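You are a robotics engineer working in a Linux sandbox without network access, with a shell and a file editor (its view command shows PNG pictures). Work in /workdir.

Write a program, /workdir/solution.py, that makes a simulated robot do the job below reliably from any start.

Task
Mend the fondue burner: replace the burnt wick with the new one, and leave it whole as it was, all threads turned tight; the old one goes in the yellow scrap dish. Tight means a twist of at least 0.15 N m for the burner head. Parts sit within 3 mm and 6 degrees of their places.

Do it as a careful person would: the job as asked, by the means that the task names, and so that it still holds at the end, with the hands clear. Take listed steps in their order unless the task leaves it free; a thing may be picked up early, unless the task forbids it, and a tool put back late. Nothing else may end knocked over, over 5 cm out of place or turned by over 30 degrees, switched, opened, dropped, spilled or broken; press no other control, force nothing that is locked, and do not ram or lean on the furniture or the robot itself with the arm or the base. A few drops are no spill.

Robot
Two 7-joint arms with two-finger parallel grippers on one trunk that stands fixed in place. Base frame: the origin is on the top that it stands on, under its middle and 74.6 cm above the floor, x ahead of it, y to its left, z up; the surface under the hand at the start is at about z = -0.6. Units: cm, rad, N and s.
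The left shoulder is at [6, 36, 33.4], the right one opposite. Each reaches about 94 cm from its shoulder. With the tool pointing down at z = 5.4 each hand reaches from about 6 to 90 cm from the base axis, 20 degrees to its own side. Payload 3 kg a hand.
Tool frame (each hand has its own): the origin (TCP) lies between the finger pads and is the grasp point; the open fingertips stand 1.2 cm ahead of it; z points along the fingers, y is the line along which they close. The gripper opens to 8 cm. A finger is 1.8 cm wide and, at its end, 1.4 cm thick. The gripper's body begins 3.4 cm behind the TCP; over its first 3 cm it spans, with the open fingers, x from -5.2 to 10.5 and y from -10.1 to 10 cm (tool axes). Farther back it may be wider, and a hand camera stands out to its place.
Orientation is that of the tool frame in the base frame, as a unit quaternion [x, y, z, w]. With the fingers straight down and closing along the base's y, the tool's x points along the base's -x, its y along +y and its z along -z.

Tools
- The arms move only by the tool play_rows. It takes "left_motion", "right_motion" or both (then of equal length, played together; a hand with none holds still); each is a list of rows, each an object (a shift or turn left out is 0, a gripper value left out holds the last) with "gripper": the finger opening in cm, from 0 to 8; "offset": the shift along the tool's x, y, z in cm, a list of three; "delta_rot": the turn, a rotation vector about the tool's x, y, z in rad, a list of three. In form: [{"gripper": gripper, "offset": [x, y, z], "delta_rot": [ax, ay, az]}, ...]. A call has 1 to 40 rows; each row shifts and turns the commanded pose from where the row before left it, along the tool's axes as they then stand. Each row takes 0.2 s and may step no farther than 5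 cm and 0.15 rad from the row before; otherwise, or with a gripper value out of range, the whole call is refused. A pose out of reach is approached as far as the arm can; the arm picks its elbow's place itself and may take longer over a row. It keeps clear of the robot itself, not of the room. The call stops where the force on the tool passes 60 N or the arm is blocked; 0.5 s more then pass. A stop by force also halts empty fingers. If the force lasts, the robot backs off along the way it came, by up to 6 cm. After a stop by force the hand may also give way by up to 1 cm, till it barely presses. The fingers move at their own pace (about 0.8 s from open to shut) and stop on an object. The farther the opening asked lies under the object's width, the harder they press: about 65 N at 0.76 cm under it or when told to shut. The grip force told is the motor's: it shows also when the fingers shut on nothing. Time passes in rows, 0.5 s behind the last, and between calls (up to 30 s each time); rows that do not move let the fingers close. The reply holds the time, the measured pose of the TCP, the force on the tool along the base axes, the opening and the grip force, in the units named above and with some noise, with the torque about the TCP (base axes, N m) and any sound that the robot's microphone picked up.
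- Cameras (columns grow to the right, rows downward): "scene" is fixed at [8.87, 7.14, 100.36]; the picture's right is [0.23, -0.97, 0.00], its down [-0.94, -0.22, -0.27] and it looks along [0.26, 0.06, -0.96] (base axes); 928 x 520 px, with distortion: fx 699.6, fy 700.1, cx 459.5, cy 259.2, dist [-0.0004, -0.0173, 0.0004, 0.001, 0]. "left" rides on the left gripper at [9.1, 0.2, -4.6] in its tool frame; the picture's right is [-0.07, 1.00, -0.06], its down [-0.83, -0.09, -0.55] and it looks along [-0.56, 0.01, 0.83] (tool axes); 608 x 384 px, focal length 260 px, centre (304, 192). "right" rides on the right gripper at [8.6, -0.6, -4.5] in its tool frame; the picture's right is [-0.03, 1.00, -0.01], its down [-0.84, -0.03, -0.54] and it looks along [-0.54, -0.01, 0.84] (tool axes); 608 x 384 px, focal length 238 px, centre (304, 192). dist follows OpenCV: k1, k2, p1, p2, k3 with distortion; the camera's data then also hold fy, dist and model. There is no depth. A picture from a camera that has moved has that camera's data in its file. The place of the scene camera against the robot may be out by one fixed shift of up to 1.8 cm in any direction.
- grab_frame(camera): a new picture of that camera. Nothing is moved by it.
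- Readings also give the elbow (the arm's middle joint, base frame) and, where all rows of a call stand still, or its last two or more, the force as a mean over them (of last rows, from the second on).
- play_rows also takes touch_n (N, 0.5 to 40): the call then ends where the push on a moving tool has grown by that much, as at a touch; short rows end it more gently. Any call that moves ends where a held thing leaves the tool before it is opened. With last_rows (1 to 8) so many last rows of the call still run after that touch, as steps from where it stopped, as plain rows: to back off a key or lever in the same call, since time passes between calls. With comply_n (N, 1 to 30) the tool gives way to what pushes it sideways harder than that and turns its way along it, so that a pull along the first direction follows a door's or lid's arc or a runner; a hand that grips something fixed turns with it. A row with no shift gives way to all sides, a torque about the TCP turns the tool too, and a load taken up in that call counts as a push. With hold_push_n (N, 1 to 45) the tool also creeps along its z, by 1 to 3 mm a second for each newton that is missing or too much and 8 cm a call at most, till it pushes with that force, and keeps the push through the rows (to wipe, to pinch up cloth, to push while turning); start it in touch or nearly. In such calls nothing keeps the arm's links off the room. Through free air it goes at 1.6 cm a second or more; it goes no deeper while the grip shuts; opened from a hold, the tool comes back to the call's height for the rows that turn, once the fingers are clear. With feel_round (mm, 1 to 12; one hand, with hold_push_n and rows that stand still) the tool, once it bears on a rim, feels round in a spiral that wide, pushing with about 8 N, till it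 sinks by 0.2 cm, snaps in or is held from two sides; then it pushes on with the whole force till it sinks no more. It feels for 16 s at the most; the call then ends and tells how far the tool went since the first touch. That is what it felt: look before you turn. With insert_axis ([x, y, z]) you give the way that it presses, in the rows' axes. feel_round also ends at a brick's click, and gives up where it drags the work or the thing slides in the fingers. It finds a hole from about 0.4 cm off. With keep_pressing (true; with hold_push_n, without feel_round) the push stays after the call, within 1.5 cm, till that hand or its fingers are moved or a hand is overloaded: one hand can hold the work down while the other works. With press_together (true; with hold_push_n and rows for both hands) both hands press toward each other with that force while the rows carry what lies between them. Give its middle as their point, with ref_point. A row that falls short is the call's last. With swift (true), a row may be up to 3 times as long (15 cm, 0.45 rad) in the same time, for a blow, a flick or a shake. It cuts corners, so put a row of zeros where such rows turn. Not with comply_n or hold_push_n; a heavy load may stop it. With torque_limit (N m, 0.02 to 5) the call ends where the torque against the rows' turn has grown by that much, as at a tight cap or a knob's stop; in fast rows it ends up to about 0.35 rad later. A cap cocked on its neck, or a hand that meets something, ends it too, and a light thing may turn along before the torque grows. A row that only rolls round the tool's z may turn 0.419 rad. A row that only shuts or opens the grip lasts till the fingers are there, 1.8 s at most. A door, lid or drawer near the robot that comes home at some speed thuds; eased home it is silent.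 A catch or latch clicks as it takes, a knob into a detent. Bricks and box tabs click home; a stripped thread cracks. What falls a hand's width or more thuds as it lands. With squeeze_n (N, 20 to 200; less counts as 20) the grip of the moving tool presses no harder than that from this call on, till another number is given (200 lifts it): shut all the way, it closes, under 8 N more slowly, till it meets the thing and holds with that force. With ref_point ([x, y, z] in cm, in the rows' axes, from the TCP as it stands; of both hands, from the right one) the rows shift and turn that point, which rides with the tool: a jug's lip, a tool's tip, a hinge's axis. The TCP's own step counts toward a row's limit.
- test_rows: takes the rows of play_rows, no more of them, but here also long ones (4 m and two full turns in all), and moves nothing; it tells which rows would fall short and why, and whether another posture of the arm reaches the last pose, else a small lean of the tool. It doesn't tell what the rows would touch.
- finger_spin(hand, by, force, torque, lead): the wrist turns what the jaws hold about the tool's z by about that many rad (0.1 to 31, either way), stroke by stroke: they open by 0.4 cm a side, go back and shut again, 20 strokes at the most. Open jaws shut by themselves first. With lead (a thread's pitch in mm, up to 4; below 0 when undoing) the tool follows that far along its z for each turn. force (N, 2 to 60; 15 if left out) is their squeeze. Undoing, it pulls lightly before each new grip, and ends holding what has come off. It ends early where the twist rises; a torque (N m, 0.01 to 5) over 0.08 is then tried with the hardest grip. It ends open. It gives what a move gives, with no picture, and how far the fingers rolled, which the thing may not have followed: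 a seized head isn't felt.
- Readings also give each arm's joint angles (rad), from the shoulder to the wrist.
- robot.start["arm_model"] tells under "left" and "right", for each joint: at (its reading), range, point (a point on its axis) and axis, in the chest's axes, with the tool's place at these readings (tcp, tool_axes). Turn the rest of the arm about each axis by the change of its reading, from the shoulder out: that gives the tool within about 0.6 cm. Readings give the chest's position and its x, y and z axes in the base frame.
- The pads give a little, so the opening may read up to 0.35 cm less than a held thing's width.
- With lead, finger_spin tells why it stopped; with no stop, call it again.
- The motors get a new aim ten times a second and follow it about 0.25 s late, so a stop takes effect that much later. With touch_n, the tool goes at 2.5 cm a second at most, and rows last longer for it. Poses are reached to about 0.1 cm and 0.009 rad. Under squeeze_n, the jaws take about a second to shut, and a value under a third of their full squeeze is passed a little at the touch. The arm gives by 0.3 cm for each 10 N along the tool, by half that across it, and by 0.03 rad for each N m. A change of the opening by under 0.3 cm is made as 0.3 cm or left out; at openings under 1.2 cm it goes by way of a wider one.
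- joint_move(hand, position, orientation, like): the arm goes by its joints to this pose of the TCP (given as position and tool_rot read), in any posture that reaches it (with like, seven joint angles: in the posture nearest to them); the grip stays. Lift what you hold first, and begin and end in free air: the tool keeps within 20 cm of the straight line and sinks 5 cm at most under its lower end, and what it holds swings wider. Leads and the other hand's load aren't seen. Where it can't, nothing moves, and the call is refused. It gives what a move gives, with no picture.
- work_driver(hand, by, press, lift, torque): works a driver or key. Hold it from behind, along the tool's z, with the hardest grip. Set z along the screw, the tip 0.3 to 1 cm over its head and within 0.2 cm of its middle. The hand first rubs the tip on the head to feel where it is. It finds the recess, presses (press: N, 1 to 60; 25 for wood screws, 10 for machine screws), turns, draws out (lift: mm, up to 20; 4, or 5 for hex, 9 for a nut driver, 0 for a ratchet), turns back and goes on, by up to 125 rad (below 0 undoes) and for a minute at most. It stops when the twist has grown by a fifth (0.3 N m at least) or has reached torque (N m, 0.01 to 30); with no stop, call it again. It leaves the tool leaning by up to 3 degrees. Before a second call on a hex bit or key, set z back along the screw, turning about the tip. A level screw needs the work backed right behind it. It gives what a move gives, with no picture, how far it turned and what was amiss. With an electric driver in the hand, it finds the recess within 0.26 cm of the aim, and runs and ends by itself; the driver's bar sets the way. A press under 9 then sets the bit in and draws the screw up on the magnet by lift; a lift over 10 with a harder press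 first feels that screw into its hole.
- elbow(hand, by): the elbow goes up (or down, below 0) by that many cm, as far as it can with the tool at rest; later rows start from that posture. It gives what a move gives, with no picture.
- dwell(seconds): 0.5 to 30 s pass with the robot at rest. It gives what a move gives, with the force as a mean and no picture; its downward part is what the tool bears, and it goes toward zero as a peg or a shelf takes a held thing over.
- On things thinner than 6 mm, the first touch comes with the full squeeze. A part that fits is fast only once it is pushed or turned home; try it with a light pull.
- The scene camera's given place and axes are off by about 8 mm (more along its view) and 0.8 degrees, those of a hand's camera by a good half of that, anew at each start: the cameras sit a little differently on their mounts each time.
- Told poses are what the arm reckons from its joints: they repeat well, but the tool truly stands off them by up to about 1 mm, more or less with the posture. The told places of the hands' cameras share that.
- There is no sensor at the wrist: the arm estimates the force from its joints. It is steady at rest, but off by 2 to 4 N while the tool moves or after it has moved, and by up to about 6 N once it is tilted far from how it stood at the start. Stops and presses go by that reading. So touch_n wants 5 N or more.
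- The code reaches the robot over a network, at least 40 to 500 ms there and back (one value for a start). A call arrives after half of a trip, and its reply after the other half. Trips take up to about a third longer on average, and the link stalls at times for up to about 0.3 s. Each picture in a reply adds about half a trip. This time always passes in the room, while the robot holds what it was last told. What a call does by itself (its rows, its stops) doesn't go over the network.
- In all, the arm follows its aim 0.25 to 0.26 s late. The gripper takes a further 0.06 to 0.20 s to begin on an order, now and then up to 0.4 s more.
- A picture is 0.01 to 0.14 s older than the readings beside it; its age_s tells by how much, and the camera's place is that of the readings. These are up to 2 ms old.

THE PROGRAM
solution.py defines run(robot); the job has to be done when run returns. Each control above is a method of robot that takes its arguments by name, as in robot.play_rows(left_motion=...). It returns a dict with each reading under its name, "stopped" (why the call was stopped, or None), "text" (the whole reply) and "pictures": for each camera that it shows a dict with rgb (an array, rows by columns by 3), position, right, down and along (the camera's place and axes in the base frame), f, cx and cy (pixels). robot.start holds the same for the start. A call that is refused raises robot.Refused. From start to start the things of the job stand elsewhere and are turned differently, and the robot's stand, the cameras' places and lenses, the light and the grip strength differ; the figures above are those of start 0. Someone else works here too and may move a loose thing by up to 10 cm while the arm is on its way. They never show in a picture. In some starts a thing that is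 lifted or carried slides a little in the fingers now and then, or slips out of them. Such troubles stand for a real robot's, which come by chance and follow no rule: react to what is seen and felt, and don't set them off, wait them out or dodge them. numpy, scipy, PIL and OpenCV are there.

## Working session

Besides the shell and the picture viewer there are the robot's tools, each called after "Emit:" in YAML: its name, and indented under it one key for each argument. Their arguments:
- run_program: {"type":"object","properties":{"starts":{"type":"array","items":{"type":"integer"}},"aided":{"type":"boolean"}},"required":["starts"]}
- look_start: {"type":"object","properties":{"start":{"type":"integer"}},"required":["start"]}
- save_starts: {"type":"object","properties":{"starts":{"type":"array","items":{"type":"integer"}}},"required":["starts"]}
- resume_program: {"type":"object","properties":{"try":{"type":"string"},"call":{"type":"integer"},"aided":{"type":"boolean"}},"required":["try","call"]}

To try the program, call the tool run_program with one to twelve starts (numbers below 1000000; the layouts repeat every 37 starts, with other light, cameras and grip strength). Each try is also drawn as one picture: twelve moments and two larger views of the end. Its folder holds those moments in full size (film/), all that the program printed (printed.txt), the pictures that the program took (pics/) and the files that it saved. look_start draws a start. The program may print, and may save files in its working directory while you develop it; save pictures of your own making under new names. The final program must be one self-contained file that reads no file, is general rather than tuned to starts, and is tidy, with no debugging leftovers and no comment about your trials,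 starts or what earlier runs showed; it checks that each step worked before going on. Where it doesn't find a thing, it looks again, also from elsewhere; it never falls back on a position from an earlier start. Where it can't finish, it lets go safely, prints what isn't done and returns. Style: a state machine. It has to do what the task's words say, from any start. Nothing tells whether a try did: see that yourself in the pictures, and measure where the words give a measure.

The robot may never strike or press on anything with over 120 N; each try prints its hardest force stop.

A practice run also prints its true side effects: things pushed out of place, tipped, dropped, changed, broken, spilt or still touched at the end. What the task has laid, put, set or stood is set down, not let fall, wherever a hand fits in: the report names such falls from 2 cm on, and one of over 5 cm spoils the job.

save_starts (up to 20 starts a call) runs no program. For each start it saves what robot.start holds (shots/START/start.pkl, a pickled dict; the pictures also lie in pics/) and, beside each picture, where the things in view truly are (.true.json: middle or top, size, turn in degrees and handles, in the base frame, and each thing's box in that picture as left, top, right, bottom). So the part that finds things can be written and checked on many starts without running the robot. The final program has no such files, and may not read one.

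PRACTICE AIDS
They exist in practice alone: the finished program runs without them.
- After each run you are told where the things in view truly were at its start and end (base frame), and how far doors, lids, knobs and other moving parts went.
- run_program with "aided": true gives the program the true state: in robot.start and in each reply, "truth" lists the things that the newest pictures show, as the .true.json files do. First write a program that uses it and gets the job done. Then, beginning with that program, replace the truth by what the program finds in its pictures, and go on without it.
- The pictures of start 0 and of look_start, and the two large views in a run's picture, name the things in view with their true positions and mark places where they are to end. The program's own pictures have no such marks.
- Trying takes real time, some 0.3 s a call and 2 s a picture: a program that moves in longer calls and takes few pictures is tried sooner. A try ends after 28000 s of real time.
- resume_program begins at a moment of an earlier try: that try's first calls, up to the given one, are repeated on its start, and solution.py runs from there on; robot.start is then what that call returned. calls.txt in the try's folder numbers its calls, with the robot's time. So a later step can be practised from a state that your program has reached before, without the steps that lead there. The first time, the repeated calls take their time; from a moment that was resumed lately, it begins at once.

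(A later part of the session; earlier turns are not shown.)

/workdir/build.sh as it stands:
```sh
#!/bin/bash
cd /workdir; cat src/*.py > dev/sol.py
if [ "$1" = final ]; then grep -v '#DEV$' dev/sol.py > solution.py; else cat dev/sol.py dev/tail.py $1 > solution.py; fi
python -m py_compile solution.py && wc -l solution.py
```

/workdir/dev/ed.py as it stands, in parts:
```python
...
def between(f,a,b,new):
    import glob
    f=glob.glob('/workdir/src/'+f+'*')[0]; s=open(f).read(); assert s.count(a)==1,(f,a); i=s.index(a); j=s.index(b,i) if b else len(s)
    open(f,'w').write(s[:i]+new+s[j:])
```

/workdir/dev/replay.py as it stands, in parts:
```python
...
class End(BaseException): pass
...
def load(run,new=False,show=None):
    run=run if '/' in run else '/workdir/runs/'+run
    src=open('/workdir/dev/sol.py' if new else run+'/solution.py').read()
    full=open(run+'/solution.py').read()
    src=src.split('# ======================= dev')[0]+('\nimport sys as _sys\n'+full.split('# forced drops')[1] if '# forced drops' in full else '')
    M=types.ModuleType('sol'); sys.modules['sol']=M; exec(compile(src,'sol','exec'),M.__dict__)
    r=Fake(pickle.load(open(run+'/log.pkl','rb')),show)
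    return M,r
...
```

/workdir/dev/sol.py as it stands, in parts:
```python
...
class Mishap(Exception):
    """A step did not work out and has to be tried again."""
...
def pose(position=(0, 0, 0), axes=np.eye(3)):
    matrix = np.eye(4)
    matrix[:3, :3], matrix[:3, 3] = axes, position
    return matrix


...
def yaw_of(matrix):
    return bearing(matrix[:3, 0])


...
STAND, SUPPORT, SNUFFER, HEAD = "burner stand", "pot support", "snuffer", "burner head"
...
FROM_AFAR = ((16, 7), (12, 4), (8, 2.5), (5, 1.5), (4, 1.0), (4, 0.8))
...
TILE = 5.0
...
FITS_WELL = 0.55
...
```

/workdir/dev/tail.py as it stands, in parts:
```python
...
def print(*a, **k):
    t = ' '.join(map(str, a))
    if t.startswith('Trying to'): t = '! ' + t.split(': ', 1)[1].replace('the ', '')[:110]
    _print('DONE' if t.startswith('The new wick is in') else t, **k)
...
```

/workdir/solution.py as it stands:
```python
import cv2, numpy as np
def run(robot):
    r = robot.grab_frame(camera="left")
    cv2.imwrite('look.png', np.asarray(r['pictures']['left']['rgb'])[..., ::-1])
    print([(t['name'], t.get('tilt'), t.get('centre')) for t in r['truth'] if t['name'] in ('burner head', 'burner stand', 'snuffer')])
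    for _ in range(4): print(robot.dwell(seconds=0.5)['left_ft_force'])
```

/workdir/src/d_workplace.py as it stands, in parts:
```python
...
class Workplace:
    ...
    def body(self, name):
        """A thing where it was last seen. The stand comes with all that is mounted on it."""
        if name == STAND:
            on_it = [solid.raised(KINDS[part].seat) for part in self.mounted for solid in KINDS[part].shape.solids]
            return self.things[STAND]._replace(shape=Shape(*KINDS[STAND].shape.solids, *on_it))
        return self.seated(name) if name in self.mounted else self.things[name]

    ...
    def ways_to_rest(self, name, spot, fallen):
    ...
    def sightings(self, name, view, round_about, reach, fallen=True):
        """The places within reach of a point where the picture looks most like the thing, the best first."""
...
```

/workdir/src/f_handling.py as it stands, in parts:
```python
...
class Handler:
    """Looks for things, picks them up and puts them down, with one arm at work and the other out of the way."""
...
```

```bash
cd /workdir && cat src/b_things.py src/d_workplace.py
```

```text
# ---------------------------------------------------------------- the things of the job
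# These are proportions; the true size is measured at each start.

def all_round(count):
    return [pose(axes=turn(2 * np.pi * k / count * UP)) for k in range(count)]


POSTS = [apply(frame, (6.85, 0, 0)) for frame in all_round(3)]
PLATE = Tube(Colour.RED, 8.05, 0, 0.95)
SHORTEST_THREAD, LONGEST_THREAD = 0.25, 0.6
THREAD_PITCH = 0.3
DISH_FLOOR = 0.4
BOARD_THICKNESS = 1.15
BOARD_RIM = 1.0
FINGERTIP = 1.2

# grip: where the TCP holds it; width and opening: of the jaws, shut on it and round it; seat: its height in the
# burner; period: the turn after which it looks the same (0 if round); two_way: either end may be up.
Kind = namedtuple("Kind", "shape period seat grip width opening squeeze two_way", defaults=(None,) * 5 + (False,))

STAND, SUPPORT, SNUFFER, HEAD = "burner stand", "pot support", "snuffer", "burner head"
OLD_WICK, NEW_WICK, DISH = "burnt wick", "new wick", "scrap dish"


def wick(colour):
    return Kind(Shape(Tube(colour, 1.51, 0, 1, shows=Shows.OUTLINE), Tube(colour, 1.7, 0.24, 2.73, shows=Shows.OUTLINE),
                      Tube(colour, 1.58, 2, 2.9)),
                period=0, seat=1.91, grip=(0, 0, 2.95), width=3.33, opening=4.8, squeeze=20, two_way=True)


KINDS = {
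    STAND: Kind(Shape(PLATE, Tube(Colour.RED, 2.04, 0.95, 2.45, shows=Shows.NO_EDGES), Tube(Colour.STEEL, 2.04, 2.45, 3.47, 1.8),
                      *(Tube(Colour.BLACK, 0.56, 0.95, 8.49, at=post) for post in POSTS),
                      *(Tube(Colour.STEEL, 0.38, 8.49, 9.53, at=post, shows=Shows.NO_EDGES) for post in POSTS)), period=THIRD),
    SUPPORT: Kind(Shape(Tube(Colour.BLACK, 5.5, 0, 1.13, 4.755), Tube(Colour.BLACK, 1.2, 0, 1.13),
                        *(Tube(Colour.BLACK, 0.9, 0, 1.13, 0.5, post) for post in POSTS),
                        *(Bar(Colour.BLACK, (0.8, -0.45, 0.05), (6, 0.45, 1.08), frame) for frame in all_round(3))),
                  period=THIRD, seat=8.49, grip=(2.6, 0, 1.35), width=0.93, opening=2.6, squeeze=200),
    SNUFFER: Kind(Shape(Tube(Colour.STEEL, 1.68, 0, 1.06, 1.45), Tube(Colour.STEEL, 1.62, 1, 1.25),
                        Tube(Colour.BROWN, 0.69, 1.25, 2.64, shows=Shows.OUTLINE)),
                  period=0, seat=5.43, grip=(0, 0, 2.78), width=1.31, opening=3.2, squeeze=30),
    HEAD: Kind(Shape(Tube(Colour.COPPER, 2.485, 0, 2.735, 2.1), Tube(Colour.COPPER, 2.3, 2.6, 2.955),
                     Tube(Colour.COPPER, 1.29, 2.8, 3.49), Tube(Colour.COPPER, 1.05, 3.4, 3.7, 1.01)),
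               period=0, seat=2.48, grip=(0, 0, 4.22), width=2.52, opening=3.8, squeeze=200),
    OLD_WICK: wick(Colour.BLACK),
    NEW_WICK: wick(Colour.CREAM),
    DISH: Kind(Shape(Bar(Colour.YELLOW, (-4.3, -4.3, 0), (4.3, 4.3, DISH_FLOOR), shows=Shows.NO_EDGES),
                     *(Bar(Colour.YELLOW, (4.3, -4.2, 0), (4.7, 4.2, 2.1), frame, Shows.OUTLINE)
                       for frame in all_round(4))),
               period=np.pi / 2),
}

TRUNK = Shape(Tube(Colour.BLACK, 7, 0, 20, 6))
PALM = Shape(Bar(Colour.STEEL, (-2.1, -10.1, -10), (2.1, 10.1, -3.4)),
             Bar(Colour.STEEL, (-3.3, -10.5, -11), (3.3, 10.5, -6.4)),
             Bar(Colour.STEEL, (0, -3, -11), (7.3, 3, -3.4)),
             Bar(Colour.STEEL, (-5.2, -3, -11), (9, 3, -4.45)),
             Bar(Colour.STEEL, (6.5, -5, -11), (10.6, 5, -5.7)),
             Tube(Colour.STEEL, 6, -30, -9))


@lru_cache
def fingers(width):
    inner = width / 2
    return Shape(*(Bar(colour, low, high, frame) for frame in all_round(2) for colour, low, high in (
        (Colour.BLACK, (-0.85, inner, -0.6), (0.85, inner + 0.96, FINGERTIP)),
        (Colour.STEEL, (-0.9, inner + 0.96, -0.6), (0.9, inner + 1.4, FINGERTIP)),
        (Colour.STEEL, (-1, inner + 0.2, -2), (1, inner + 2.4, -0.6)),
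        (Colour.STEEL, (-1, inner + 0.2, -3.4), (1, inner + 3.2, -2)))))


# ---------------------------------------------------------------- the workplace

MAP_STEP = 0.5
MAP = np.stack(np.meshgrid(np.arange(-10, 95, MAP_STEP), np.arange(-75, 75, MAP_STEP), [0.0]), -1)[:, :, 0]
TILE = 5.0
LEAST_LEAFLET_GAP = 1.5
TOPPLES_AT = 0.7

LIKE_ENOUGH = 0.3
FITS_WELL = 0.55

# The merit of a match adds up how well its edges and its colours fit.
PLAUSIBLE, LIKELY, BEYOND_DOUBT = 0.93, 1.2, 1.35


def rank(match):
    """Of two matches of like merit, the upright one is the likelier."""
    merit, body = match
    return merit and merit + 0.15 * (tilt_of(body.pose) < 0.3)


def ring_mean(layer, inner, outer):
    """For each cell of a map: the mean of the cells between two distances from it."""
    steps = np.arange(-outer, outer + 0.01, MAP_STEP)
    distance = np.hypot(*np.meshgrid(steps, steps))
    ring = (distance >= inner) & (distance <= outer)
    return cv2.filter2D(layer.astype(np.float32), -1, ring / ring.sum())


def best_first(scored):
    """Rank (score, body) pairs, so that many at one place do not crowd out a good one elsewhere."""
    scored = sorted(scored, key=lambda each: -each[0])
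    middles = np.array([body.middle for _, body in scored])
    weights = [score * 0.97 ** np.sum(flat_distance(middles[:k], body.middle) < 3)
               for k, (score, body) in enumerate(scored)]
    return [scored[k][1] for k in np.argsort(weights)[::-1]]


def ways_to_stand(kind, yaw):
    """The turns in which an upright thing may be found; of those that look the same, the one nearest this yaw."""
    yaws = np.arange(-kind.period / 2, kind.period / 2, 0.175) if kind.period else [0]
    return [turn((yaw + more) * UP) for more in yaws]


def ways_to_tumble(kind):
    """The turns in which a round thing may come to rest: cocked, on its side, on its rim and top, upside down."""
    def tilted(tilt, count):
        return [turn(tilt * heading(2 * np.pi * k / count)) for k in range(count)]

    turns = tilted(0.55, 6) + tilted(np.pi / 2, 12) + tilted(2.15, 12) + tilted(np.pi, 1)
    return turns[:12] if kind.two_way else turns


def ways_to_lean(downhill):
    return [turn(tilt * heading(downhill + np.pi / 2 + skew)) for tilt in (0.3, 0.6, 0.9) for skew in (-0.5, 0, 0.5)]


class Workplace:
    """What is known of the board and of the things on it, all of it from pictures and touch."""

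    def __init__(self):
        self.things = {}
        self.mounted = [OLD_WICK, HEAD, SNUFFER, SUPPORT]
        self.board = None  # the pose of the middle of its top; x points at the leaflet
        self.board_half = None
        self.leaflet_gap = LEAST_LEAFLET_GAP
        self.mirages = []  # things and places where a closer look did not find them

    def body(self, name):
        """A thing where it was last seen. The stand comes with all that is mounted on it."""
        if name == STAND:
            on_it = [solid.raised(KINDS[part].seat) for part in self.mounted for solid in KINDS[part].shape.solids]
            return self.things[STAND]._replace(shape=Shape(*KINDS[STAND].shape.solids, *on_it))
        return self.seated(name) if name in self.mounted else self.things[name]

    def whole_of(self, name):
        return STAND if name in self.mounted else name

    def seated(self, name):
        stand = self.things[STAND]
        return Body(KINDS[name].shape, shifted(stand.pose, KINDS[name].seat * stand.scale * UP), stand.scale)

    def all_but(self, name):
        return [self.body(other) for other in self.things if other != name]

    def unmount(self, name):
        if name in self.mounted:
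            self.things[name] = self.seated(name)
            self.mounted.remove(name)

    def mount(self, name):
        if name not in self.mounted:
            del self.things[name]
            self.mounted.append(name)

    def board_points(self, margin=1.5, step=1.0):
        return apply(self.board, flat_grid(*(self.board_half - margin), step))

    def on_board(self, points):
        return (np.abs(apply(inverse(self.board), points)[..., :2]) < self.board_half).all(-1)

    def level(self, points):
        """The height of the board, or beside it of the table, under each point."""
        return self.board[2, 3] - BOARD_THICKNESS * ~self.on_board(points)

    def ground(self, point, name=None):
        """Where a thing would come to rest under a point."""
        rise = 0.0
        if name not in (STAND, DISH):
            for other, radius, height in ((STAND, PLATE.radius, PLATE.high), (DISH, 4.5, DISH_FLOOR)):
                if other in self.things and flat_distance(point, self.things[other].position) < radius:
                    rise = height
        return np.array([point[0], point[1], self.level(point) + rise])

    def leaflet(self, board=None, step=2.5):
        """The nearest that the leaflet's face can stand: it leans back from its foot behind the board."""
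        y, z = np.meshgrid(np.arange(-20, 46, step), np.arange(0, 28, step))
        face = np.stack([self.board_half[0] + self.leaflet_gap + 0.3 * z, y, z], -1)
        return apply(self.board if board is None else board, face)

    def in_work_area(self, point):
        """Whether a point lies on or beside the board, before the leaflet. The hands go nowhere else."""
        x, y, _ = apply(inverse(self.board), point)
        return -self.board_half[0] - 17 < x < self.board_half[0] + self.leaflet_gap + 1.5 and abs(y) < self.board_half[1] + 6

    def obstacles(self, but):
        bodies = [self.things[name]._replace(shape=KINDS[name].shape) for name in self.things if name != but]
        bodies += [self.seated(name) for name in self.mounted if name != but]
        return np.vstack([body.points for body in bodies] + [self.leaflet().reshape(-1, 3), TRUNK.points])

    def free_spots(self, name):
        """Places on the board where a part can wait, and how awkward each is."""
        radius = KINDS[name].shape.radius
        spots = self.board_points(margin=radius + 2)
        cost = flat_distance(spots, self.things[STAND].position)
        cost += 4 * np.maximum(apply(inverse(self.board), spots)[:, 0] - 4, 0)
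        cost += 2 * np.maximum(TRUNK.radius + 15 - flat_distance(spots, np.zeros(3)), 0)
        for other, body in self.things.items():
            if other != name:
                gap = flat_distance(spots, body.position) - body.shape.radius - radius
                cost += np.where(gap < 1, np.inf, 5 * np.maximum(max(radius, 4.5 if other == STAND else 3) - gap, 0))
                cost += 1.5 * np.maximum(12 - gap, 0) * (other in (DISH, NEW_WICK))
        return spots[np.isfinite(cost)], cost[np.isfinite(cost)]

    def on_burner(self, name):
        return flat_distance(self.body(name).position, self.things[STAND].position) < 1

    def has_tumbled(self, name):
        upward = self.body(name).pose[2, 2]
        return not KINDS[name].period and (abs(upward) if KINDS[name].two_way else upward) < np.cos(TOPPLES_AT)

    def goal(self, name):
        return self.things[DISH if name == OLD_WICK else STAND].position

    def in_dish(self, name):
        inside = apply(inverse(self.things[DISH].matrix), self.things[name].middle)
        return np.abs(inside[:2]).max() < 3.2 and inside[2] < 2.7

    def tuned(self, view):
        """The picture with its colour masks set by the board and the stand's plate."""
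        if self.board is not None:
            points = self.board_points()
            colour = cast([*self.all_but(None), *view.hand], view.camera.eye, points - view.camera.eye)[2]
            view.balance(points)
            view.narrow_red(points[colour == Colour.RED])
        return view

    def singled_out(self, name, view):
        """The picture without the table and without all things but one."""
        ground = Shape(Bar(Colour.GREEN, (*-self.board_half + BOARD_RIM, -1), (*self.board_half - BOARD_RIM, 0)),
                       Bar(Colour.BROWN, (*-self.board_half - 17, -2), (*self.board_half + 12, -1)))
        return view.without([*self.all_but(name), Body(ground, self.board)])

    def find_burner(self, view):
        """Look for a red plate with green all round it, and for the board from there."""
        ground = MAP + PLATE.high * UP
        pixels = view.camera.project(ground)
        red, green = view.shows(Colour.RED, pixels), view.shows(Colour.GREEN, pixels)
        score = (ring_mean(red, 0, 7.5) - ring_mean(red, 9.5, 12)) * ring_mean(green, 9.5, 12)
        if score.max() < 0.2:
            return False
        middle = ground.reshape(-1, 3)[score.argmax()]
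        self.things[STAND] = Body(KINDS[STAND].shape, pose(middle))
        view.balance(middle + flat_grid(11, 11, 1))
        self.measure_board([view])
        return True

    def measure_board(self, views):
        """Find the board by the straight borders of the green round the stand, and the leaflet's side of it."""
        middle = self.things[STAND].position
        ground = MAP + middle[2] * UP
        green = np.any([view.shows(Colour.GREEN, view.camera.project(ground)) for view in views], axis=0)
        under_stand = flat_distance(ground, middle) < 10
        patches, _ = ndimage.label(ndimage.binary_opening(green | under_stand, iterations=3))
        cells = ground[ndimage.binary_fill_holes(patches == patches[under_stand].max())] - middle
        marks = np.arange(-60, 60, 0.1)

        def profile(angle):
            return ndimage.gaussian_filter1d(np.histogram(cells @ heading(angle), marks)[0].astype(float), 5)

        across = max(np.arange(0, np.pi, 0.01), key=lambda angle: np.sum(np.diff(profile(angle)) ** 2))
        ends = np.array([marks[np.flatnonzero(counts > 0.3 * counts.max())[[0, -1]]]
                         for counts in (profile(across), profile(across + np.pi / 2))])
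        board = pose(middle, turn(across * UP)) @ pose((*ends.mean(1), 0))
        self.board_half = (ends[:, 1] - ends[:, 0]) / 2 + BOARD_RIM
        self.board = max((board @ frame for frame in all_round(2)),
                         key=lambda each: sum(self.leaflet_likeness(view, each) for view in views))

    def leaflet_likeness(self, view, board):
        """How much reddish print amid paper shows where the leaflet would be if the board lay this way round."""
        pixels = view.camera.project(self.leaflet(board, step=0.7))
        paper = view.shows(Colour.CREAM, pixels)
        ink = view.shows(Colour.RED, pixels) | view.shows(Colour.COPPER, pixels)
        return np.mean(ndimage.binary_closing(paper, iterations=7) & ink)

    def measure_leaflet(self, views):
        """See how far behind the board the first paper shows."""
        gaps = np.arange(LEAST_LEAFLET_GAP, 7, 0.25)
        strip = apply(self.board, [[(self.board_half[0] + gap + 0.5, y, -BOARD_THICKNESS) for y in range(-15, 40)]
                                   for gap in gaps])
        votes = np.sum([view.shows(Colour.CREAM, view.camera.project(strip)) for view in views], axis=0)
        self.leaflet_gap = gaps[np.argmax(np.sum(votes > 1, axis=1) >= 4)]

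    def ways_to_rest(self, name, spot, fallen):
        kind, from_stand = KINDS[name], spot - self.things[STAND].position
        upright = ways_to_stand(kind, yaw_of(self.things[name].pose) if name in self.things else 0)
        if fallen and not kind.period:
            return upright + ways_to_tumble(kind)
        if fallen and name == SUPPORT and 1 < np.linalg.norm(from_stand[:2]) < 13:
            return upright + [lean @ axes for lean in ways_to_lean(bearing(from_stand)) for axes in upright]
        return upright

    def sightings(self, name, view, round_about, reach, fallen=True):
        """The places within reach of a point where the picture looks most like the thing, the best first."""
        kind, others = KINDS[name], self.all_but(name)
        shape = self.body(name).shape if name == STAND else kind.shape
        scale = 1.0 if name == DISH else self.things[STAND].scale
        colours = np.unique([solid.colour for solid in kind.shape.solids])[:, None]
        spots = [(self.ground(tile, name), False) for tile in round_about + flat_grid(reach, reach, TILE)]
        spots += [(self.seated(name).position + rise * UP, True) for rise in (0, 1.2) if kind.seat and fallen]
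        offsets, found = flat_grid(TILE / 2, TILE / 2, 0.5), []
        for spot, on_seat in spots:
            if view.shows(colours, view.camera.project(spot + offsets + UP), leftover=True).mean() < 0.02:
                continue
            near = [body for body in others if flat_distance(body.position, spot) < 20]
            for axes in self.ways_to_rest(name, spot, fallen):
                body = Body(shape, pose(axes=axes), scale).resting_at(spot)
                scores = likeness(view, body, near, offsets)
                body = body.moved(pose(offsets[scores.argmax()]))
                if scores.max() > 0.7 * LIKE_ENOUGH and (on_seat or self.has_room(name, body, near)):
                    found.append((likeness(view, body, near)[0] * (1 if self.on_board(spot) else 0.8), body))
        return best_first([each for each in found if each[0] > 0.7 * LIKE_ENOUGH])

    def has_room(self, name, body, others):
        clear = KINDS[name].period or all(other.gap_to(body.middle[None]) > 0.8 for other in others)
        return clear and self.in_work_area(body.middle)

    def match(self, name, views, body):
        """Fit a resting thing to the pictures. Gives its merit, 0 if it isn't there, and the fitted body."""
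        others, yaw = self.all_but(name), 0.2 if KINDS[name].period else 0
        lift = 0.03 if name in (STAND, DISH) else 0.3 if len(views) == 1 else 1.0
        upright = tilt_of(body.pose) < TOPPLES_AT
        level = body._replace(pose=pose(body.position, turn(swing(body.pose[:3, 2], UP)) @ body.pose[:3, :3]))
        best = fit(views, level if upright else body, others,
                   spreads((1, 1, lift), (0, 0, yaw if upright else 0.3), size=0.04 * (name == DISH)))
        if name not in (STAND, DISH):
            start = best.body if tilt_of(body.pose) < 0.1 else body
            tipped = fit(views, start, others, spreads((1, 1, lift), (0.25, 0.25, yaw)),
                         frame=pose(start.middle, start.pose[:3, :3]))
            if tipped.score > best.score + 0.07 and apart(tipped.body.pose, best.body.pose)[1] > 0.06:
                best = tipped
        alike = max(likeness(view, best.body, others)[0] for view in views)
        return (best.score + alike / 2) * (best.score > FITS_WELL and alike > LIKE_ENOUGH), best.body

    def confirm(self, name, views):
        """Refine a thing's place, if it is still about where it was. If in doubt, try it turned or tipped."""
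        kind, last, views = KINDS[name], self.body(name), [self.singled_out(name, view) for view in views]
        matches = [self.match(name, views, last)]
        if rank(matches[0]) < BEYOND_DOUBT:
            about_middle = pose(-last.shape.height / 2 * last.scale * UP)
            matches += [self.match(name, views, last._replace(pose=pose(last.middle, axes) @ about_middle))
                        for axes in (ways_to_stand(kind, yaw_of(last.pose)) if kind.period else ways_to_tumble(kind))]
        return self.accept(name, matches, 0.9 * PLAUSIBLE)

    def accept(self, name, matches, least=0.0):
        """Take the best match for the thing's place, if it is good enough. Gives its merit, or 0."""
        merit, body = max(matches, key=rank, default=(0, None))
        if merit <= least:
            return 0
        self.things[name] = body
        return merit

    def doubt(self, name):
        self.mirages.append((name, self.body(name).middle))

    def spot(self, name, view):
        """Find a thing in a hand's picture: where it was, else on its seat, else as far as it may have slid or rolled."""
        def weigh(guess):
            merit, body = self.match(name, [view], guess)
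            misled = sum(what == name and flat_distance(where, body.middle) < 3 for what, where in self.mirages)
            return merit * 0.7 ** misled * 0.985 ** max(flat_distance(body.middle, last.middle) - 10, 0), body

        last, view = self.body(name), self.singled_out(name, view)
        matches = [weigh(last)]
        if rank(matches[0]) < BEYOND_DOUBT:
            guesses = self.sightings(name, view, last.middle, 15 if KINDS[name].period else 25)
            upright = [guess for guess in guesses[6:] if tilt_of(guess.pose) < 0.1]
            matches += map(weigh, guesses[:6] + upright[:2] + ([self.seated(name)] if KINDS[name].seat else []))
            for guess in guesses[6:60 if name == SUPPORT else 20]:
                if max(map(rank, matches)) < LIKELY:
                    matches.append(weigh(guess))
        return self.accept(name, matches)
```

```bash
cd /workdir && cat src/c_sight.py; cat /tmp/t5.py; cat dev/ed.py; cat dev/drop.py dev/tail.py
```

```text
# ---------------------------------------------------------------- sight

BOARD_RGB = np.array([0.40, 0.48, 0.385], np.float32)

# The stages of a fit: how far edges are looked for, and how closely they have to agree (both in pixels).
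FROM_AFAR = ((16, 7), (12, 4), (8, 2.5), (5, 1.5), (4, 1.0), (4, 0.8))
FROM_NEAR = FROM_AFAR[2:]

Match = namedtuple("Match", "body camera_error score")


class Camera(namedtuple("Camera", "pose focal centre")):
    @property
    def eye(self):
        return self.pose[:3, 3]

    def corrected(self, error):
        """The error is a shift and a turn in the camera's axes and a share of the focal length."""
        return Camera(self.pose @ pose(error[:3], turn(error[3:6])), self.focal * (1 + error[6]), self.centre)

    def project(self, points):
        local = (points - self.eye) @ self.pose[:3, :3]
        return local[..., :2] / np.maximum(local[..., 2:], 0.01) * self.focal + self.centre

    def rays(self, pixels):
        return np.c_[(pixels - self.centre) / self.focal, np.ones(len(pixels))] @ self.pose[:3, :3].T


class View:
    """A picture with its camera, the fingers that are in it, and a mask for each colour."""

    def __init__(self, picture, camera_error=np.zeros(7), hand=()):
        focal, centre = np.array([picture["f"], picture.get("fy", picture["f"])]), (picture["cx"], picture["cy"])
        axes = np.stack([picture["right"], picture["down"], picture["along"]], 1)
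        self.camera = Camera(pose(picture["position"], axes), focal, np.subtract(centre, 0.5)).corrected(camera_error)
        self.hand = list(hand)
        self.rgb = np.asarray(picture["rgb"], np.float32) / 255
        if "dist" in picture:
            lens = np.array([[focal[0], 0, centre[0]], [0, focal[1], centre[1]], [0, 0, 1]])
            self.rgb = cv2.undistort(self.rgb, lens, np.asarray(picture["dist"], float))
        self.tones = np.log(self.rgb + 0.24)
        self.sort_colours(self.rgb)

    def sort_colours(self, rgb):
        hue, self.saturation, value = cv2.split(cv2.cvtColor(cv2.GaussianBlur(rgb, (0, 0), 0.8), cv2.COLOR_RGB2HSV))
        self.hue = (hue + 30) % 360 - 30
        self.masks = self.leftover = colour_masks(self.hue, self.saturation, value)

    def showing(self, colour, points):
        """The rows and columns of those points that show in a colour."""
        pixels = self.camera.project(points)
        return tuple(np.round(pixels[self.shows(colour, pixels)]).astype(int).T[::-1])

    def balance(self, board_points):
        """Take the light's cast and brightness out of the masks, by the look of the green board."""
        for _ in range(2):
            samples = self.rgb[self.showing(Colour.GREEN, board_points)]
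            if len(samples) > 15:
                self.sort_colours(self.rgb * BOARD_RGB / np.median(samples, axis=0))

    def narrow_red(self, plate_points):
        """Let red end just beyond the hue that the stand's plate has."""
        hues = self.hue[self.showing(Colour.RED, plate_points)]
        if len(hues) > 15:
            self.masks[Colour.RED] &= self.hue < max(np.median(hues) + 5, 10)

    def without(self, bodies):
        """The same view, with only that left over which these bodies do not account for. Wood goes by its tint."""
        size = self.rgb.shape[1::-1]
        grid = np.stack(np.meshgrid(*(np.arange(1.5, length, 4) for length in size)), -1)
        expected = cast(bodies, self.camera.eye, self.camera.rays(grid.reshape(-1, 2)))[2].reshape(grid.shape[:2])
        agree = self.masks & [cv2.resize(np.float32(expected == colour), size) > 0 for colour in Colour]
        agree[[Colour.GREEN, Colour.STEEL, Colour.COPPER]] = False  # these masks take in too much else
        wood = agree[Colour.BROWN]
        if wood.any():
            wood &= ndimage.binary_opening((np.abs(self.hue - np.median(self.hue[wood])) < 4)
                                           & (self.saturation < np.percentile(self.saturation[wood], 80) + 0.1))
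        view = copy(self)
        view.leftover = self.masks & ~agree.any(0)
        return view

    def contains(self, pixels, border=1):
        return ((pixels >= border) & (pixels < np.array(self.rgb.shape[1::-1]) - 1 - border)).all(-1)

    def shows(self, colours, pixels, leftover=False):
        inside = self.contains(pixels)
        index = np.where(inside[..., None], pixels + 0.5, 0).astype(int)
        return (self.leftover if leftover else self.masks)[colours, index[..., 1], index[..., 0]] & inside

    def sample(self, pixels):
        pixels = pixels.astype(np.float32)
        return cv2.remap(self.tones, pixels[..., 0], pixels[..., 1], cv2.INTER_CUBIC, borderMode=cv2.BORDER_REPLICATE)


def colour_masks(hue, saturation, value):
    green = (hue > 62) & (hue < 190) & (saturation * value > 0.035)
    return np.array([
        green,
        (hue < 22) & (saturation > 0.35),
        (hue > 28) & (hue < 60) & (saturation > 0.45),
        (hue > 8) & (hue < 55) & (saturation > 0.45),
        (saturation < 0.3) & (value > 0.5) & ~(green & (saturation > 0.1) & (hue > 85)),
        (value < 0.36) & (saturation * value < 0.12) & ~green,
        (saturation < 0.25) & ~green,
        (hue > 4) & (hue < 55) & (saturation > 0.22) & (saturation < 0.8)])


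def likeness(view, body, others, offsets=np.zeros((1, 3))):
    """For each shift of the body: how far, from 0 to 1, the picture shows its colours on it and not round it."""
    corners = view.camera.project(body.points)
    low, high = np.maximum(corners.min(0), -30), np.minimum(corners.max(0), np.add(view.rgb.shape[1::-1], 30))
    if view.contains(corners).mean() < 0.4:
        return np.zeros(len(offsets))
    pitch = (high - low).max() / (16 + 2.5 * body.shape.radius)
    grid = np.stack(np.meshgrid(*(np.arange(a - 3 * pitch, b + 3 * pitch, pitch) for a, b in zip(low, high))), -1)
    _, owner, colour = (layer.reshape(grid.shape[:2]) for layer in cast(
        [body, *others, *view.hand], view.camera.eye, view.camera.rays(grid.reshape(-1, 2))))
    on = (owner == 0) & view.contains(grid)
    if on.sum() < 20:
        return np.zeros(len(offsets))
    gap, nearest = ndimage.distance_transform_edt(~on, return_indices=True)
    own = colour[tuple(nearest)]
    around = (colour != own) & (owner <= len(others)) & (gap <= 3) & view.contains(grid)
    moves = (view.camera.project(body.middle + offsets) - view.camera.project(body.middle))[:, None]
    spill = view.shows(own[around], grid[around] + moves, leftover=True).sum(1) / max(around.sum(), 30)
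    return view.shows(own[on], grid[on] + moves, leftover=True).mean(1) * (1 - spill) ** 2


def outline(view, camera, body, others):
    """The body's edges that should show in a picture: their points, pixels, normals and the colours on both sides."""
    eye = apply(inverse(body.matrix), camera.eye)
    points, tangents, shows = map(np.concatenate, zip(*(
        (points, tangents, [solid.shows] * len(points))
        for solid in body.shape.solids if solid.shows for points, tangents in solid.edges(eye))))
    points, ahead = apply(body.matrix, points), apply(body.matrix, points + 0.01 * tangents)
    bodies = [body, *others, *view.hand]
    seen = (cast(bodies, camera.eye, points - camera.eye, 0.02)[0] > 1) & view.contains(camera.project(points), 4)
    points, pixels = points[seen], camera.project(points[seen])
    normals = (camera.project(ahead[seen]) - pixels)[:, ::-1] * (-1, 1)
    normals /= np.linalg.norm(normals, axis=1, keepdims=True) + 1e-12
    beside = np.vstack([pixels + step * normals for step in (-4, -1, 1, 4)])
    _, owner, colour = (layer.reshape(4, -1) for layer in cast(bodies, camera.eye, camera.rays(beside)))
    crease = (shows[seen] == Shows.CREASES) & (colour[0] == colour[3]) & (colour[1] != Colour.BLACK)
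    keep = ((colour[1] != colour[2]) | crease) & (owner <= len(others)).all(0)
    return points[keep], pixels[keep], normals[keep], colour[1:3, keep]


def edges_across(view, pixels, normals, colours, reach):
    """Edges on lines across the outline: their offsets in pixels, and how much each looks like the edge sought."""
    steps = np.arange(-reach - 1, reach + 1.1, 0.5)
    lines = pixels[:, None] + steps[:, None] * normals[:, None]
    tangents = (normals[:, ::-1] * (1, -1))[:, None]
    profiles = sum(view.sample(lines + along * tangents) for along in (-1.5, 0, 1.5)) / 3
    slope = 2 * np.linalg.norm(ndimage.gaussian_filter1d(profiles, 1.4, axis=1, order=1), axis=2)
    before, here, after = slope[:, :-2], slope[:, 1:-1], slope[:, 2:]
    peak = (here > before) & (here >= after)
    offsets = steps[1:-1] + peak * 0.25 * (before - after) / np.minimum(before - 2 * here + after, -1e-9)
    strength = peak * here ** 2 / (here ** 2 + 0.05 ** 2) * np.sqrt(here / (here.max(1, keepdims=True) + 1e-6))
    border = (colours[0] != colours[1])[:, None]
    for colour, side in zip(colours[:, :, None], (-2.5, 2.5)):
        inner, outer = (view.shows(colour, lines[:, 1:-1] + step * normals[:, None]) for step in (side, -side))
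        strength *= np.where(border & (colour >= 0) & ~inner, np.where(outer, 0.1, 0.4), 1)
    return offsets, strength


def spreads(shift, spin, size=0.0, camera=(0.0,) * 7):
    """How far a fit may change a body's place, turn and size, and the camera's error. 0 holds a value fixed."""
    return np.array([*shift, *spin, size, *camera])


def fit(views, body, others, spread, stages=FROM_AFAR, frame=None):
    """Move a body till its edges lie on those in the pictures. Shift and turn are reckoned in the given frame."""
    frame = pose(body.position) if frame is None else frame
    free = np.flatnonzero(spread)
    prior = np.diag(spread[free] ** -2.0)

    def changed(values):
        motion = frame @ pose(values[:3], turn(values[3:6])) @ inverse(frame)
        return body.moved(motion)._replace(scale=body.scale * (1 + values[6]))

    def measure(view, values, reach):
        now = changed(values)
        points, pixels, normals, colours = outline(view, view.camera.corrected(values[7:]), now, others)
        if len(points) < 12:
            return None
        local = apply(inverse(now.matrix), points)
        nudged = [view.camera.corrected(trial[7:]).project(apply(changed(trial).matrix, local))
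                  for trial in values + 1e-5 * np.eye(len(values))[free]]
        return (((nudged - pixels) * normals).sum(2).T / 1e-5, *edges_across(view, pixels, normals, colours, reach))

    change = np.zeros(len(spread))
    for reach, blur in stages:
        measured = [measure(view, change, reach) for view in views]
        if any(each is None for each in measured):
            return Match(body, np.zeros(7), 0.0)
        slopes, offsets, strength = map(np.vstack, zip(*measured))
        step = np.zeros(len(free))
        for _ in range(8):
            pull = strength * np.exp(-0.5 * ((offsets - (slopes @ step)[:, None]) / blur) ** 2)
            support = pull.sum(1)
            weighted = slopes.T / (support + 0.2) / (2 * blur) ** 2
            step = np.linalg.solve(weighted * support @ slopes + prior,
                                   weighted @ (pull * offsets).sum(1) - prior @ change[free])
        change[free] += step
    per_view = np.split(support > 0.2, np.cumsum([len(each[0]) for each in measured])[:-1])
    return Match(changed(change), change[7:], min(found.mean() for found in per_view))


import sys; sys.path.insert(0,'/workdir/dev')
from replay import *
M,r=load('040_start120'); r.upto=30; of=M.fit; ims=[]
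def fit(views,body,others,*a,**k):
    m=of(views,body,others,*a,**k)
    if len(views)==5:
        print(r.i,body.position,'%.2f'%M.yaw_of(body.pose),'->',m.body.position,'%.2f'%M.yaw_of(m.body.pose),m.body.scale,m.score,m.camera_error)
        if not ims:
            for v in views[::4]:
                v=copy.copy(v); v.camera=v.camera.corrected(m.camera_error); ims.append(overlay(M,v,m.body,[],1))
    return m
M.fit=fit
try: M.run(r)
except End: pass
for run,cs in (('040_start117',469),('040_start122',420)):
    L=pickle.load(open('/workdir/runs/%s/log.pkl'%run,'rb')); g=[i for i,l in enumerate(L) if l[0]=='grab_frame']; k=g.index(cs)
    for i in (g[k-1],g[k+1]): ims.append(np.asarray(list(L[i][2]['pictures'].values())[0]['rgb'])[...,::-1])
cv2.imwrite('/workdir/pics/m.png',np.vstack([np.hstack(ims[i:i+2]) for i in range(0,len(ims),2)]))
def sub(f,a,b):
    import glob
    f=glob.glob('/workdir/src/'+f+'*')[0] if len(f)==1 else f
    s=open(f).read(); assert s.count(a)==1,(f,a,s.count(a)); open(f,'w').write(s.replace(a,b))
def between(f,a,b,new):
    import glob
    f=glob.glob('/workdir/src/'+f+'*')[0]; s=open(f).read(); assert s.count(a)==1,(f,a); i=s.index(a); j=s.index(b,i) if b else len(s)
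    open(f,'w').write(s[:i]+new+s[j:])

# forced drops
_follow = Arm.follow
_state = {}
def _dropping_follow(self, poses, **options):
    if 'rng' not in _state:
        rng = _state['rng'] = np.random.default_rng(int(np.asarray(self.robot.start['pictures']['scene']['rgb'], np.int64).sum()) + SEED)
        _state['left'] = Counter({n: 1 for n in DROP})
    rng = _state['rng']
    caller = _sys._getframe(2).f_code.co_name
    far = self.held and caller == 'travel' and poses and apart(self.aim, poses[-1])[0] > 6
    if far and _state['left'][self.held] > 0 and rng.random() < (0.5 if self.held in (HEAD, SNUFFER, SUPPORT) and not _state.get(self.held) else 1):
        _state['left'][self.held] -= 1
        _follow(self, poses[:rng.integers(1, len(poses))], **options)
        name = self.held; print('DROP', name, np.round(self.pose[:3, 3]))
        rep = dict(self.robot.play_rows(**{self.side + '_motion': [{'gripper': min(self.width + 1.2, 8)}, {}, {}]}))
        rep['stopped'] = 'the held thing left the tool'
        return self.read(rep)
    if far: _state[self.held] = 1
    _follow(self, poses, **options)
Arm.follow = _dropping_follow
DROP = (SUPPORT, SNUFFER, HEAD, OLD_WICK, NEW_WICK); SEED = 0


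# ======================= development wrapper (never part of the final file)
import pickle as _pk, time as _tm, traceback as _tb, sys as _sys
_real_run = run
_print = print
def print(*a, **k):
    t = ' '.join(map(str, a))
    if t.startswith('Trying to'): t = '! ' + t.split(': ', 1)[1].replace('the ', '')[:110]
    _print('DONE' if t.startswith('The new wick is in') else t, **k)
class _Log:
    def __init__(s, robot):
        s._r = robot; s.start = robot.start; s.Refused = robot.Refused; s.log = [('start', {}, robot.start)]
    def __getattr__(s, name):
        def call(**k):
            try: rep = getattr(s._r, name)(**k)
            except s._r.Refused as e:
                s.log.append((name, k, str(e))); raise
            s.log.append((name, k, rep)); return rep
        return call
def run(robot):
    r = _Log(robot); t0 = _tm.process_time()
    try: _real_run(r)
    except Exception: print(_tb.format_exc()[-900:])
    finally:
        print('calls', len(r.log), 'cpu', round(_tm.process_time() - t0))
        _pk.dump(r.log, open('log.pkl', 'wb'))
```

```bash
cd /workdir && diff -r src dev/src_v4 && echo same; cat dev/replay.py; ls runs | tail -30; ./build.sh; time python /tmp/t5.py
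```

```text
same
"""replay.py RUN [-c] [-new] [-m] : replays a try's log through its own program (or the new one)"""
import sys,pickle,types,inspect,numpy as np,cv2,copy,os
np.set_printoptions(suppress=True,precision=2,linewidth=200)
NAMES={'snuffer':'snuffer'}
class End(BaseException): pass
class Fake:
    class Refused(Exception): pass
    def __init__(s,log,show):
        s.log=log; s.i=0; s.upto=9999; s.start=log[0][2]; s.truth={}; s.fresh={}; s.show=show; s.note(s.start)
    def note(s,rep):
        if rep.get('truth') is not None and rep.get('pictures'):
            s.fresh={t['name']:t for t in rep['truth']}; s.truth.update(s.fresh)
    def __getattr__(s,name):
        def call(**k):
            s.i+=1
            if s.i>=len(s.log) or s.i>s.upto: raise End('log ends')
            n,kk,rep=s.log[s.i]
            if n!=name: raise End(f'diverged at {s.i}: {name} for {n}')
            if isinstance(rep,str): print(s.i,name,'REFUSED',rep[:150]); raise s.Refused(rep)
            s.note(rep)
            if s.show and s.show[0]<=s.i<=s.show[1]:
                who='<'.join(f.function for f in inspect.stack(0)[1:7] if f.function not in('_dropping_follow','play','follow','run','<module>','main'))
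                h=kk.get('hand') or ('left' if 'left_motion' in kk else 'right')
                if name=='grab_frame': print(s.i,'grab',kk['camera'],who)
                elif name=='test_rows':
                    if 'short' in rep['text']: print(s.i,'test',h,rep['text'][:170].replace('\n',' '))
                else:
                    extra=[l for l in rep['text'].split('\n') if not l.startswith(('left_','right_','chest','t:','stopped','left joints allow','right joints allow','stops so far'))]
                    print(s.i,'t%.0f'%rep['t'],h[0],who[:38],rep[h+'_position'],'F',rep[h+'_ft_force'],'Tz',rep[h+'_wrist_torque'][2],'w',rep[h+'_width'],'j3,7',rep[h+'_joint angles'][2],rep[h+'_joint angles'][6],(rep['stopped'] or '').replace('stopped in ','').replace('the force on the tool changed by as much as was asked; the commanded pose now lies on the row','TOUCH#').split('#')[0][:150],str(extra)[:200] if extra else '')
            return rep
        return call
def true_middle(M,th):
    c=np.array(th['centre'],float)
    if th['name']=='pot support' and th['tilt']<10: c-=1.1*M.heading(np.radians(th['yaw']+90))
    return c
def err(M,r,name,body):
    th=r.fresh.get(name) or r.truth.get(name) or (r.truth.get('burner head') if name=='burner stand' else None)
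    if not th: return '?'
    s='err %s tilt %.0f/%.0f'%(body.middle-true_middle(M,th),np.degrees(M.tilt_of(body.pose)),th['tilt'])
    p=M.KINDS[name].period
    if p: s+=' yaw %.1f'%np.degrees(M.wrap(M.bearing(body.pose[:3,0])-np.radians(th['yaw']+90),p))
    return s+('' if name in r.fresh else ' (old)')
def overlay(M,view,body,others,z=2):
    im=cv2.resize((view.rgb[...,::-1]*255).astype(np.uint8),None,fx=z,fy=z,interpolation=cv2.INTER_CUBIC)
    P,u,n,c=M.outline(view,view.camera,body,others)[:4]
    if len(u):
        o,s=M.edges_across(view,u,n,c,4); ok=(s*np.exp(-0.5*(o/0.8)**2)).sum(1)>0.2
        for a,k in zip(u,ok): cv2.circle(im,(int(round((a[0]+.5)*z-.5)),int(round((a[1]+.5)*z-.5))),1,(255,255,0) if k else (255,0,255),-1)
    return im
def load(run,new=False,show=None):
    run=run if '/' in run else '/workdir/runs/'+run
    src=open('/workdir/dev/sol.py' if new else run+'/solution.py').read()
    full=open(run+'/solution.py').read()
    src=src.split('# ======================= dev')[0]+('\nimport sys as _sys\n'+full.split('# forced drops')[1] if '# forced drops' in full else '')
    M=types.ModuleType('sol'); sys.modules['sol']=M; exec(compile(src,'sol','exec'),M.__dict__)
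    r=Fake(pickle.load(open(run+'/log.pkl','rb')),show)
    return M,r
def main():
    a=sys.argv[2:]
    opt=lambda k,d=None:[int(x) for x in a[a.index(k)+1].split(',')] if k in a else d
    M,r=load(sys.argv[1],'-new' in a,opt('-c')); rng=opt('-m',[0,-1]); pics=opt('-p',[]); ims=[]
    on=lambda:rng[0]<=r.i<=rng[1]
    if '-c' in a or '-m' in a: r.upto=max(rng[1],opt('-c',[0,0])[1])
    M.print=lambda *x:print('   >>>',r.i,*x)
    om=M.Workplace.match
    def match(s,name,views,body,*x,**k):
        merit,b=om(s,name,views,body,*x,**k)
        if on():
            sc=M.fit(views,b,s.all_but(name),M.spreads((1e-3,)*3,(0,0,0)),M.FROM_AFAR[-1:]).score
            print('  ',r.i,'match',name,len(views),'merit %.2f edge %.2f like'%(merit,sc),np.array([M.likeness(v,b,s.all_but(name))[0] for v in views]),err(M,r,name,b))
        if r.i in pics: ims.append(overlay(M,views[-1],b,s.all_but(name)))
        return merit,b
    M.Workplace.match=match
    oh=M.Handler.check_hold
    def hold(s,view,*x,**k):
        n=s.arm.held; before=s.place.things[n]; out=oh(s,view,*x,**k); b=s.place.things[n]
        if on(): print('  ',r.i,'hold',n,'edge %.2f'%M.fit([view],b,s.place.all_but(n),M.spreads((1e-3,)*3,(0,0,0)),M.FROM_AFAR[-1:]).score,'was',err(M,r,n,before),'now',err(M,r,n,b))
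        if r.i in pics: ims.append(overlay(M,view,b,s.place.all_but(n)))
        return out
    M.Handler.check_hold=hold
    oc=M.Handler.calibrate
    def cal(s):
        oc(s)
        if on(): print('  ',r.i,'calib',s.arm.side,s.arm.camera_error*[1,1,1,100,100,100,100],'scale %.3f'%s.place.things[M.STAND].scale,err(M,r,M.STAND,s.place.things[M.STAND]),'z %.2f'%s.place.board[2,3],'half',s.place.board_half)
    M.Handler.calibrate=cal
    try: M.run(r)
    except End as e: print(e)
    if ims:
        ims=ims[:6]
        while len(ims)%2 and len(ims)>1: ims.append(ims[0]*0)
        cv2.imwrite('/workdir/pics/m.png',np.vstack([np.hstack(ims[i:i+2]) for i in range(0,len(ims),2)]))
if __name__=='__main__': main()
036_start11
036_start33
036_start57
036_start7
037_start102
037_start103
037_start104
037_start105
037_start106
037_start107
037_start108
037_start109
037_start110
037_start111
037_start112
037_start113
038_start108
040_start105
040_start109
040_start114
040_start115
040_start116
040_start117
040_start118
040_start119
040_start120
040_start121
040_start122
040_start123
041_start116
1819 solution.py
18 [28.    0.    0.95] -1.05 -> [28.24  0.61  0.85] -0.94 1.0286337473652236 0.5160680529300568 [-0.47  0.62 -0.12 -0.01 -0.   -0.   -0.  ]
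18 [28.   -0.5   0.95] -0.52 -> [28.24  0.6   0.85] -0.46 1.0285311921250406 0.5383333333333333 [-0.47  0.61 -0.11 -0.01 -0.   -0.   -0.  ]
18 [28.    0.    0.95] 0.70 -> [28.24  0.61  0.87] 0.73 1.0284450213116942 0.5148861646234676 [-0.47  0.63 -0.14 -0.01 -0.   -0.   -0.  ]
Trying to find the burner, the dish and the new wick: the pictures of the burner do not agree.
real	0m12.237s
user	0m11.865s
sys	0m0.298s
```

```bash
cd /workdir && cat src/a_geometry.py | head -130
```

```text
"""Mend the fondue burner: take it apart, scrap the burnt wick, fit the new one and build it up again.

Lengths are in cm, angles in rad, forces in N. A pose is a 4 x 4 matrix in the base frame.
The file runs from the bottom up: shapes, sight, the workplace, the arms, handling, and the state machine.
"""
from collections import Counter, namedtuple
from contextlib import suppress
from copy import copy
from enum import Enum, IntEnum
from functools import lru_cache
from itertools import product

import cv2
import numpy as np
from scipy import ndimage
from scipy.spatial.transform import Rotation

UP = np.array([0.0, 0.0, 1.0])
THIRD = 2 * np.pi / 3


class Mishap(Exception):
    """A step did not work out and has to be tried again."""


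class NoRoom(Mishap):
    """The hand can't get to a place."""


# ---------------------------------------------------------------- poses

def pose(position=(0, 0, 0), axes=np.eye(3)):
    matrix = np.eye(4)
    matrix[:3, :3], matrix[:3, 3] = axes, position
    return matrix


def turn(rotvec):
    return cv2.Rodrigues(np.asarray(rotvec, float))[0]


def rotvec_of(axes):
    return Rotation.from_matrix(axes).as_rotvec()


def inverse(matrix):
    return np.linalg.inv(matrix)


def apply(matrix, points):
    return np.asarray(points, float) @ matrix[:3, :3].T + matrix[:3, 3]


def shifted(matrix, by):
    return pose(by) @ matrix


def at_height(matrix, z):
    return shifted(matrix, (z - matrix[2, 3]) * UP)


def backed_off(tool, distance):
    return tool @ pose(-distance * UP)


def heading(angle):
    return np.array([np.cos(angle), np.sin(angle), 0.0])


def bearing(vector):
    return np.arctan2(vector[1], vector[0])


def yaw_of(matrix):
    return bearing(matrix[:3, 0])


def wrap(angle, period=2 * np.pi):
    return (angle + period / 2) % period - period / 2


def tilt_of(matrix):
    return np.arccos(np.clip(matrix[2, 2], -1, 1))


def swing(start, end):
    """The shortest turn, as a rotation vector, that takes one unit vector to another."""
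    axis = np.cross(start, end)
    sine = np.linalg.norm(axis)
    axis = axis / sine if sine > 1e-9 else np.array([1.0, 0.0, 0.0])
    return axis * np.arctan2(sine, start @ end)


def apart(first, second):
    """The distance and the angle between two poses."""
    between = inverse(first) @ second
    return np.linalg.norm(between[:3, 3]), np.linalg.norm(rotvec_of(between[:3, :3]))


def flat_distance(first, second):
    return np.linalg.norm(np.asarray(first)[..., :2] - np.asarray(second)[..., :2], axis=-1)


def flat_grid(half_x, half_y, step):
    """Points of the plane z = 0 round the origin."""
    xs, ys = (step * np.arange(-int(half / step), int(half / step) + 1) for half in (half_x, half_y))
    return np.array([(x, y, 0.0) for x in xs for y in ys])


# ---------------------------------------------------------------- shapes

Colour = IntEnum("Colour", "GREEN RED YELLOW COPPER CREAM BLACK STEEL BROWN", start=0)
Shows = IntEnum("Shows", "NO_EDGES OUTLINE CREASES", start=0)  # which edges of a solid can be told in a picture


def slab(origin, rays, low, high):
    """Where rays enter and leave the space between two parallel planes."""
    rays = np.where(np.abs(rays) < 1e-9, 1e-9, rays)
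    first, second = (low - origin) / rays, (high - origin) / rays
    return np.minimum(first, second), np.maximum(first, second)


def outside_by(beyond):
    """A signed distance, from how far points lie beyond each pair of faces."""
    return np.linalg.norm(np.maximum(beyond, 0), axis=1) + np.minimum(beyond.max(1), 0)


class Tube(namedtuple("Tube", "colour radius low high bore at shows", defaults=(0.0, np.zeros(3), Shows.CREASES))):
    """An upright cylinder, hollow if it has a bore."""
```

```bash
cd /workdir && python - <<'E'
import sys; sys.path.insert(0,'dev')
from ed import *
between('f','        for guess in place.sightings(STAND, views[0], middle, 2 * TILE)[:3]:','        place.things[STAND], arm.camera_error',
'''        sightings = place.sightings(STAND, views[0], middle, 2 * TILE)
        guesses = sightings[1:3] + [body._replace(pose=pose(body.position, axes)) for body in sightings[:1]
                                    for axes in place.ways_to_rest(STAND, middle, fallen=False)]
        matches = [fit(views, guess, [], spread, ((24, 11), *FROM_AFAR, FROM_AFAR[-1])) for guess in guesses]
        match = max(matches, key=lambda each: each.score, default=None)
        if not match or match.score < FITS_WELL:
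            raise Mishap("the pictures of the burner do not agree")
''')
E
./build.sh
cat > /tmp/t6.py <<'E'
import sys,time; sys.path.insert(0,'/workdir/dev')
from replay import *
for run in sys.argv[1:]:
    M,r=load(run,True); r.upto=40; of=M.fit; sc=[]
    def fit(views,body,others,*a,**k):
        m=of(views,body,others,*a,**k)
        if len(views)==5: sc.append((round(m.score,2),round(M.yaw_of(m.body.pose),2)))
        return m
    M.fit=fit; oc=M.Handler.calibrate
    def cal(s):
        t=time.process_time(); oc(s); print(run,'cpu %.0f'%(time.process_time()-t),'yaw %.2f'%M.yaw_of(s.place.things[M.STAND].pose),' '.join('%.2f@%.2f'%x for x in sorted(sc)[::-1][:9])); raise End()
    M.Handler.calibrate=cal
    try: M.run(r)
    except End as e: print(e) if str(e) else 0
E
(python /tmp/t6.py 040_start120 040_start105 040_start109 040_start114 040_start115 040_start116 & python /tmp/t6.py 040_start117 040_start118 040_start119 040_start121 040_start122 040_start123; wait)
```

```text
1820 solution.py
040_start117 cpu 15 yaw -0.11 0.93@-0.11 0.93@-0.11 0.93@-0.11 0.93@-0.11 0.93@-0.11 0.93@-0.11 0.93@-0.11 0.92@-0.11 0.58@0.06
040_start118 cpu 15 yaw -0.08 0.88@-0.08 0.88@-0.08 0.88@-0.08 0.88@-0.08 0.87@-0.08 0.87@-0.08 0.87@-0.08 0.50@0.34 0.48@0.81
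040_start119 cpu 15 yaw 0.12 0.92@0.12 0.92@0.12 0.92@0.12 0.92@0.12 0.92@0.12 0.92@0.12 0.92@0.12 0.92@0.11 0.92@0.11
040_start121 cpu 15 yaw -0.13 0.89@-0.13 0.89@-0.13 0.88@-0.13 0.88@-0.13 0.88@-0.13 0.87@-0.13 0.51@-0.52 0.50@-0.75 0.50@-0.75
040_start122 cpu 14 yaw -0.10 0.95@-0.10 0.95@-0.10 0.95@-0.10 0.95@-0.10 0.95@-0.10 0.94@-0.10 0.94@-0.10 0.94@-0.10 0.55@-0.70
040_start123 cpu 15 yaw 0.08 0.90@0.08 0.90@0.08 0.90@0.08 0.90@0.08 0.90@0.08 0.90@0.08 0.89@0.08 0.50@0.51 0.49@0.65
040_start120 cpu 15 yaw -0.01 0.96@-0.01 0.96@-0.01 0.96@-0.01 0.96@-0.01 0.96@-0.01 0.55@0.34 0.54@-0.46 0.54@-0.46 0.53@-0.68
040_start105 cpu 15 yaw -0.23 0.91@-0.23 0.91@-0.23 0.91@-0.23 0.91@-0.23 0.91@-0.23 0.91@-0.23 0.91@-0.23 0.91@-0.23 0.54@-1.08
040_start109 cpu 15 yaw -0.24 0.94@-0.24 0.93@-0.24 0.93@-0.24 0.93@-0.24 0.93@-0.24 0.93@-0.24 0.93@-0.24 0.61@-0.05 0.55@-0.97
040_start114 cpu 14 yaw -0.24 0.94@-0.24 0.94@-0.24 0.94@-0.24 0.94@-0.24 0.94@-0.24 0.94@-0.24 0.93@-0.24 0.93@-0.24 0.61@-0.05
040_start115 cpu 14 yaw 0.02 0.92@0.02 0.92@0.02 0.92@0.02 0.92@0.02 0.92@0.02 0.92@0.02 0.92@0.02 0.51@0.67 0.51@0.67
040_start116 cpu 15 yaw -0.19 0.89@-0.19 0.89@-0.19 0.89@-0.19 0.88@-0.20 0.88@-0.20 0.88@-0.20 0.88@-0.20 0.88@-0.20 0.54@-0.70
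```

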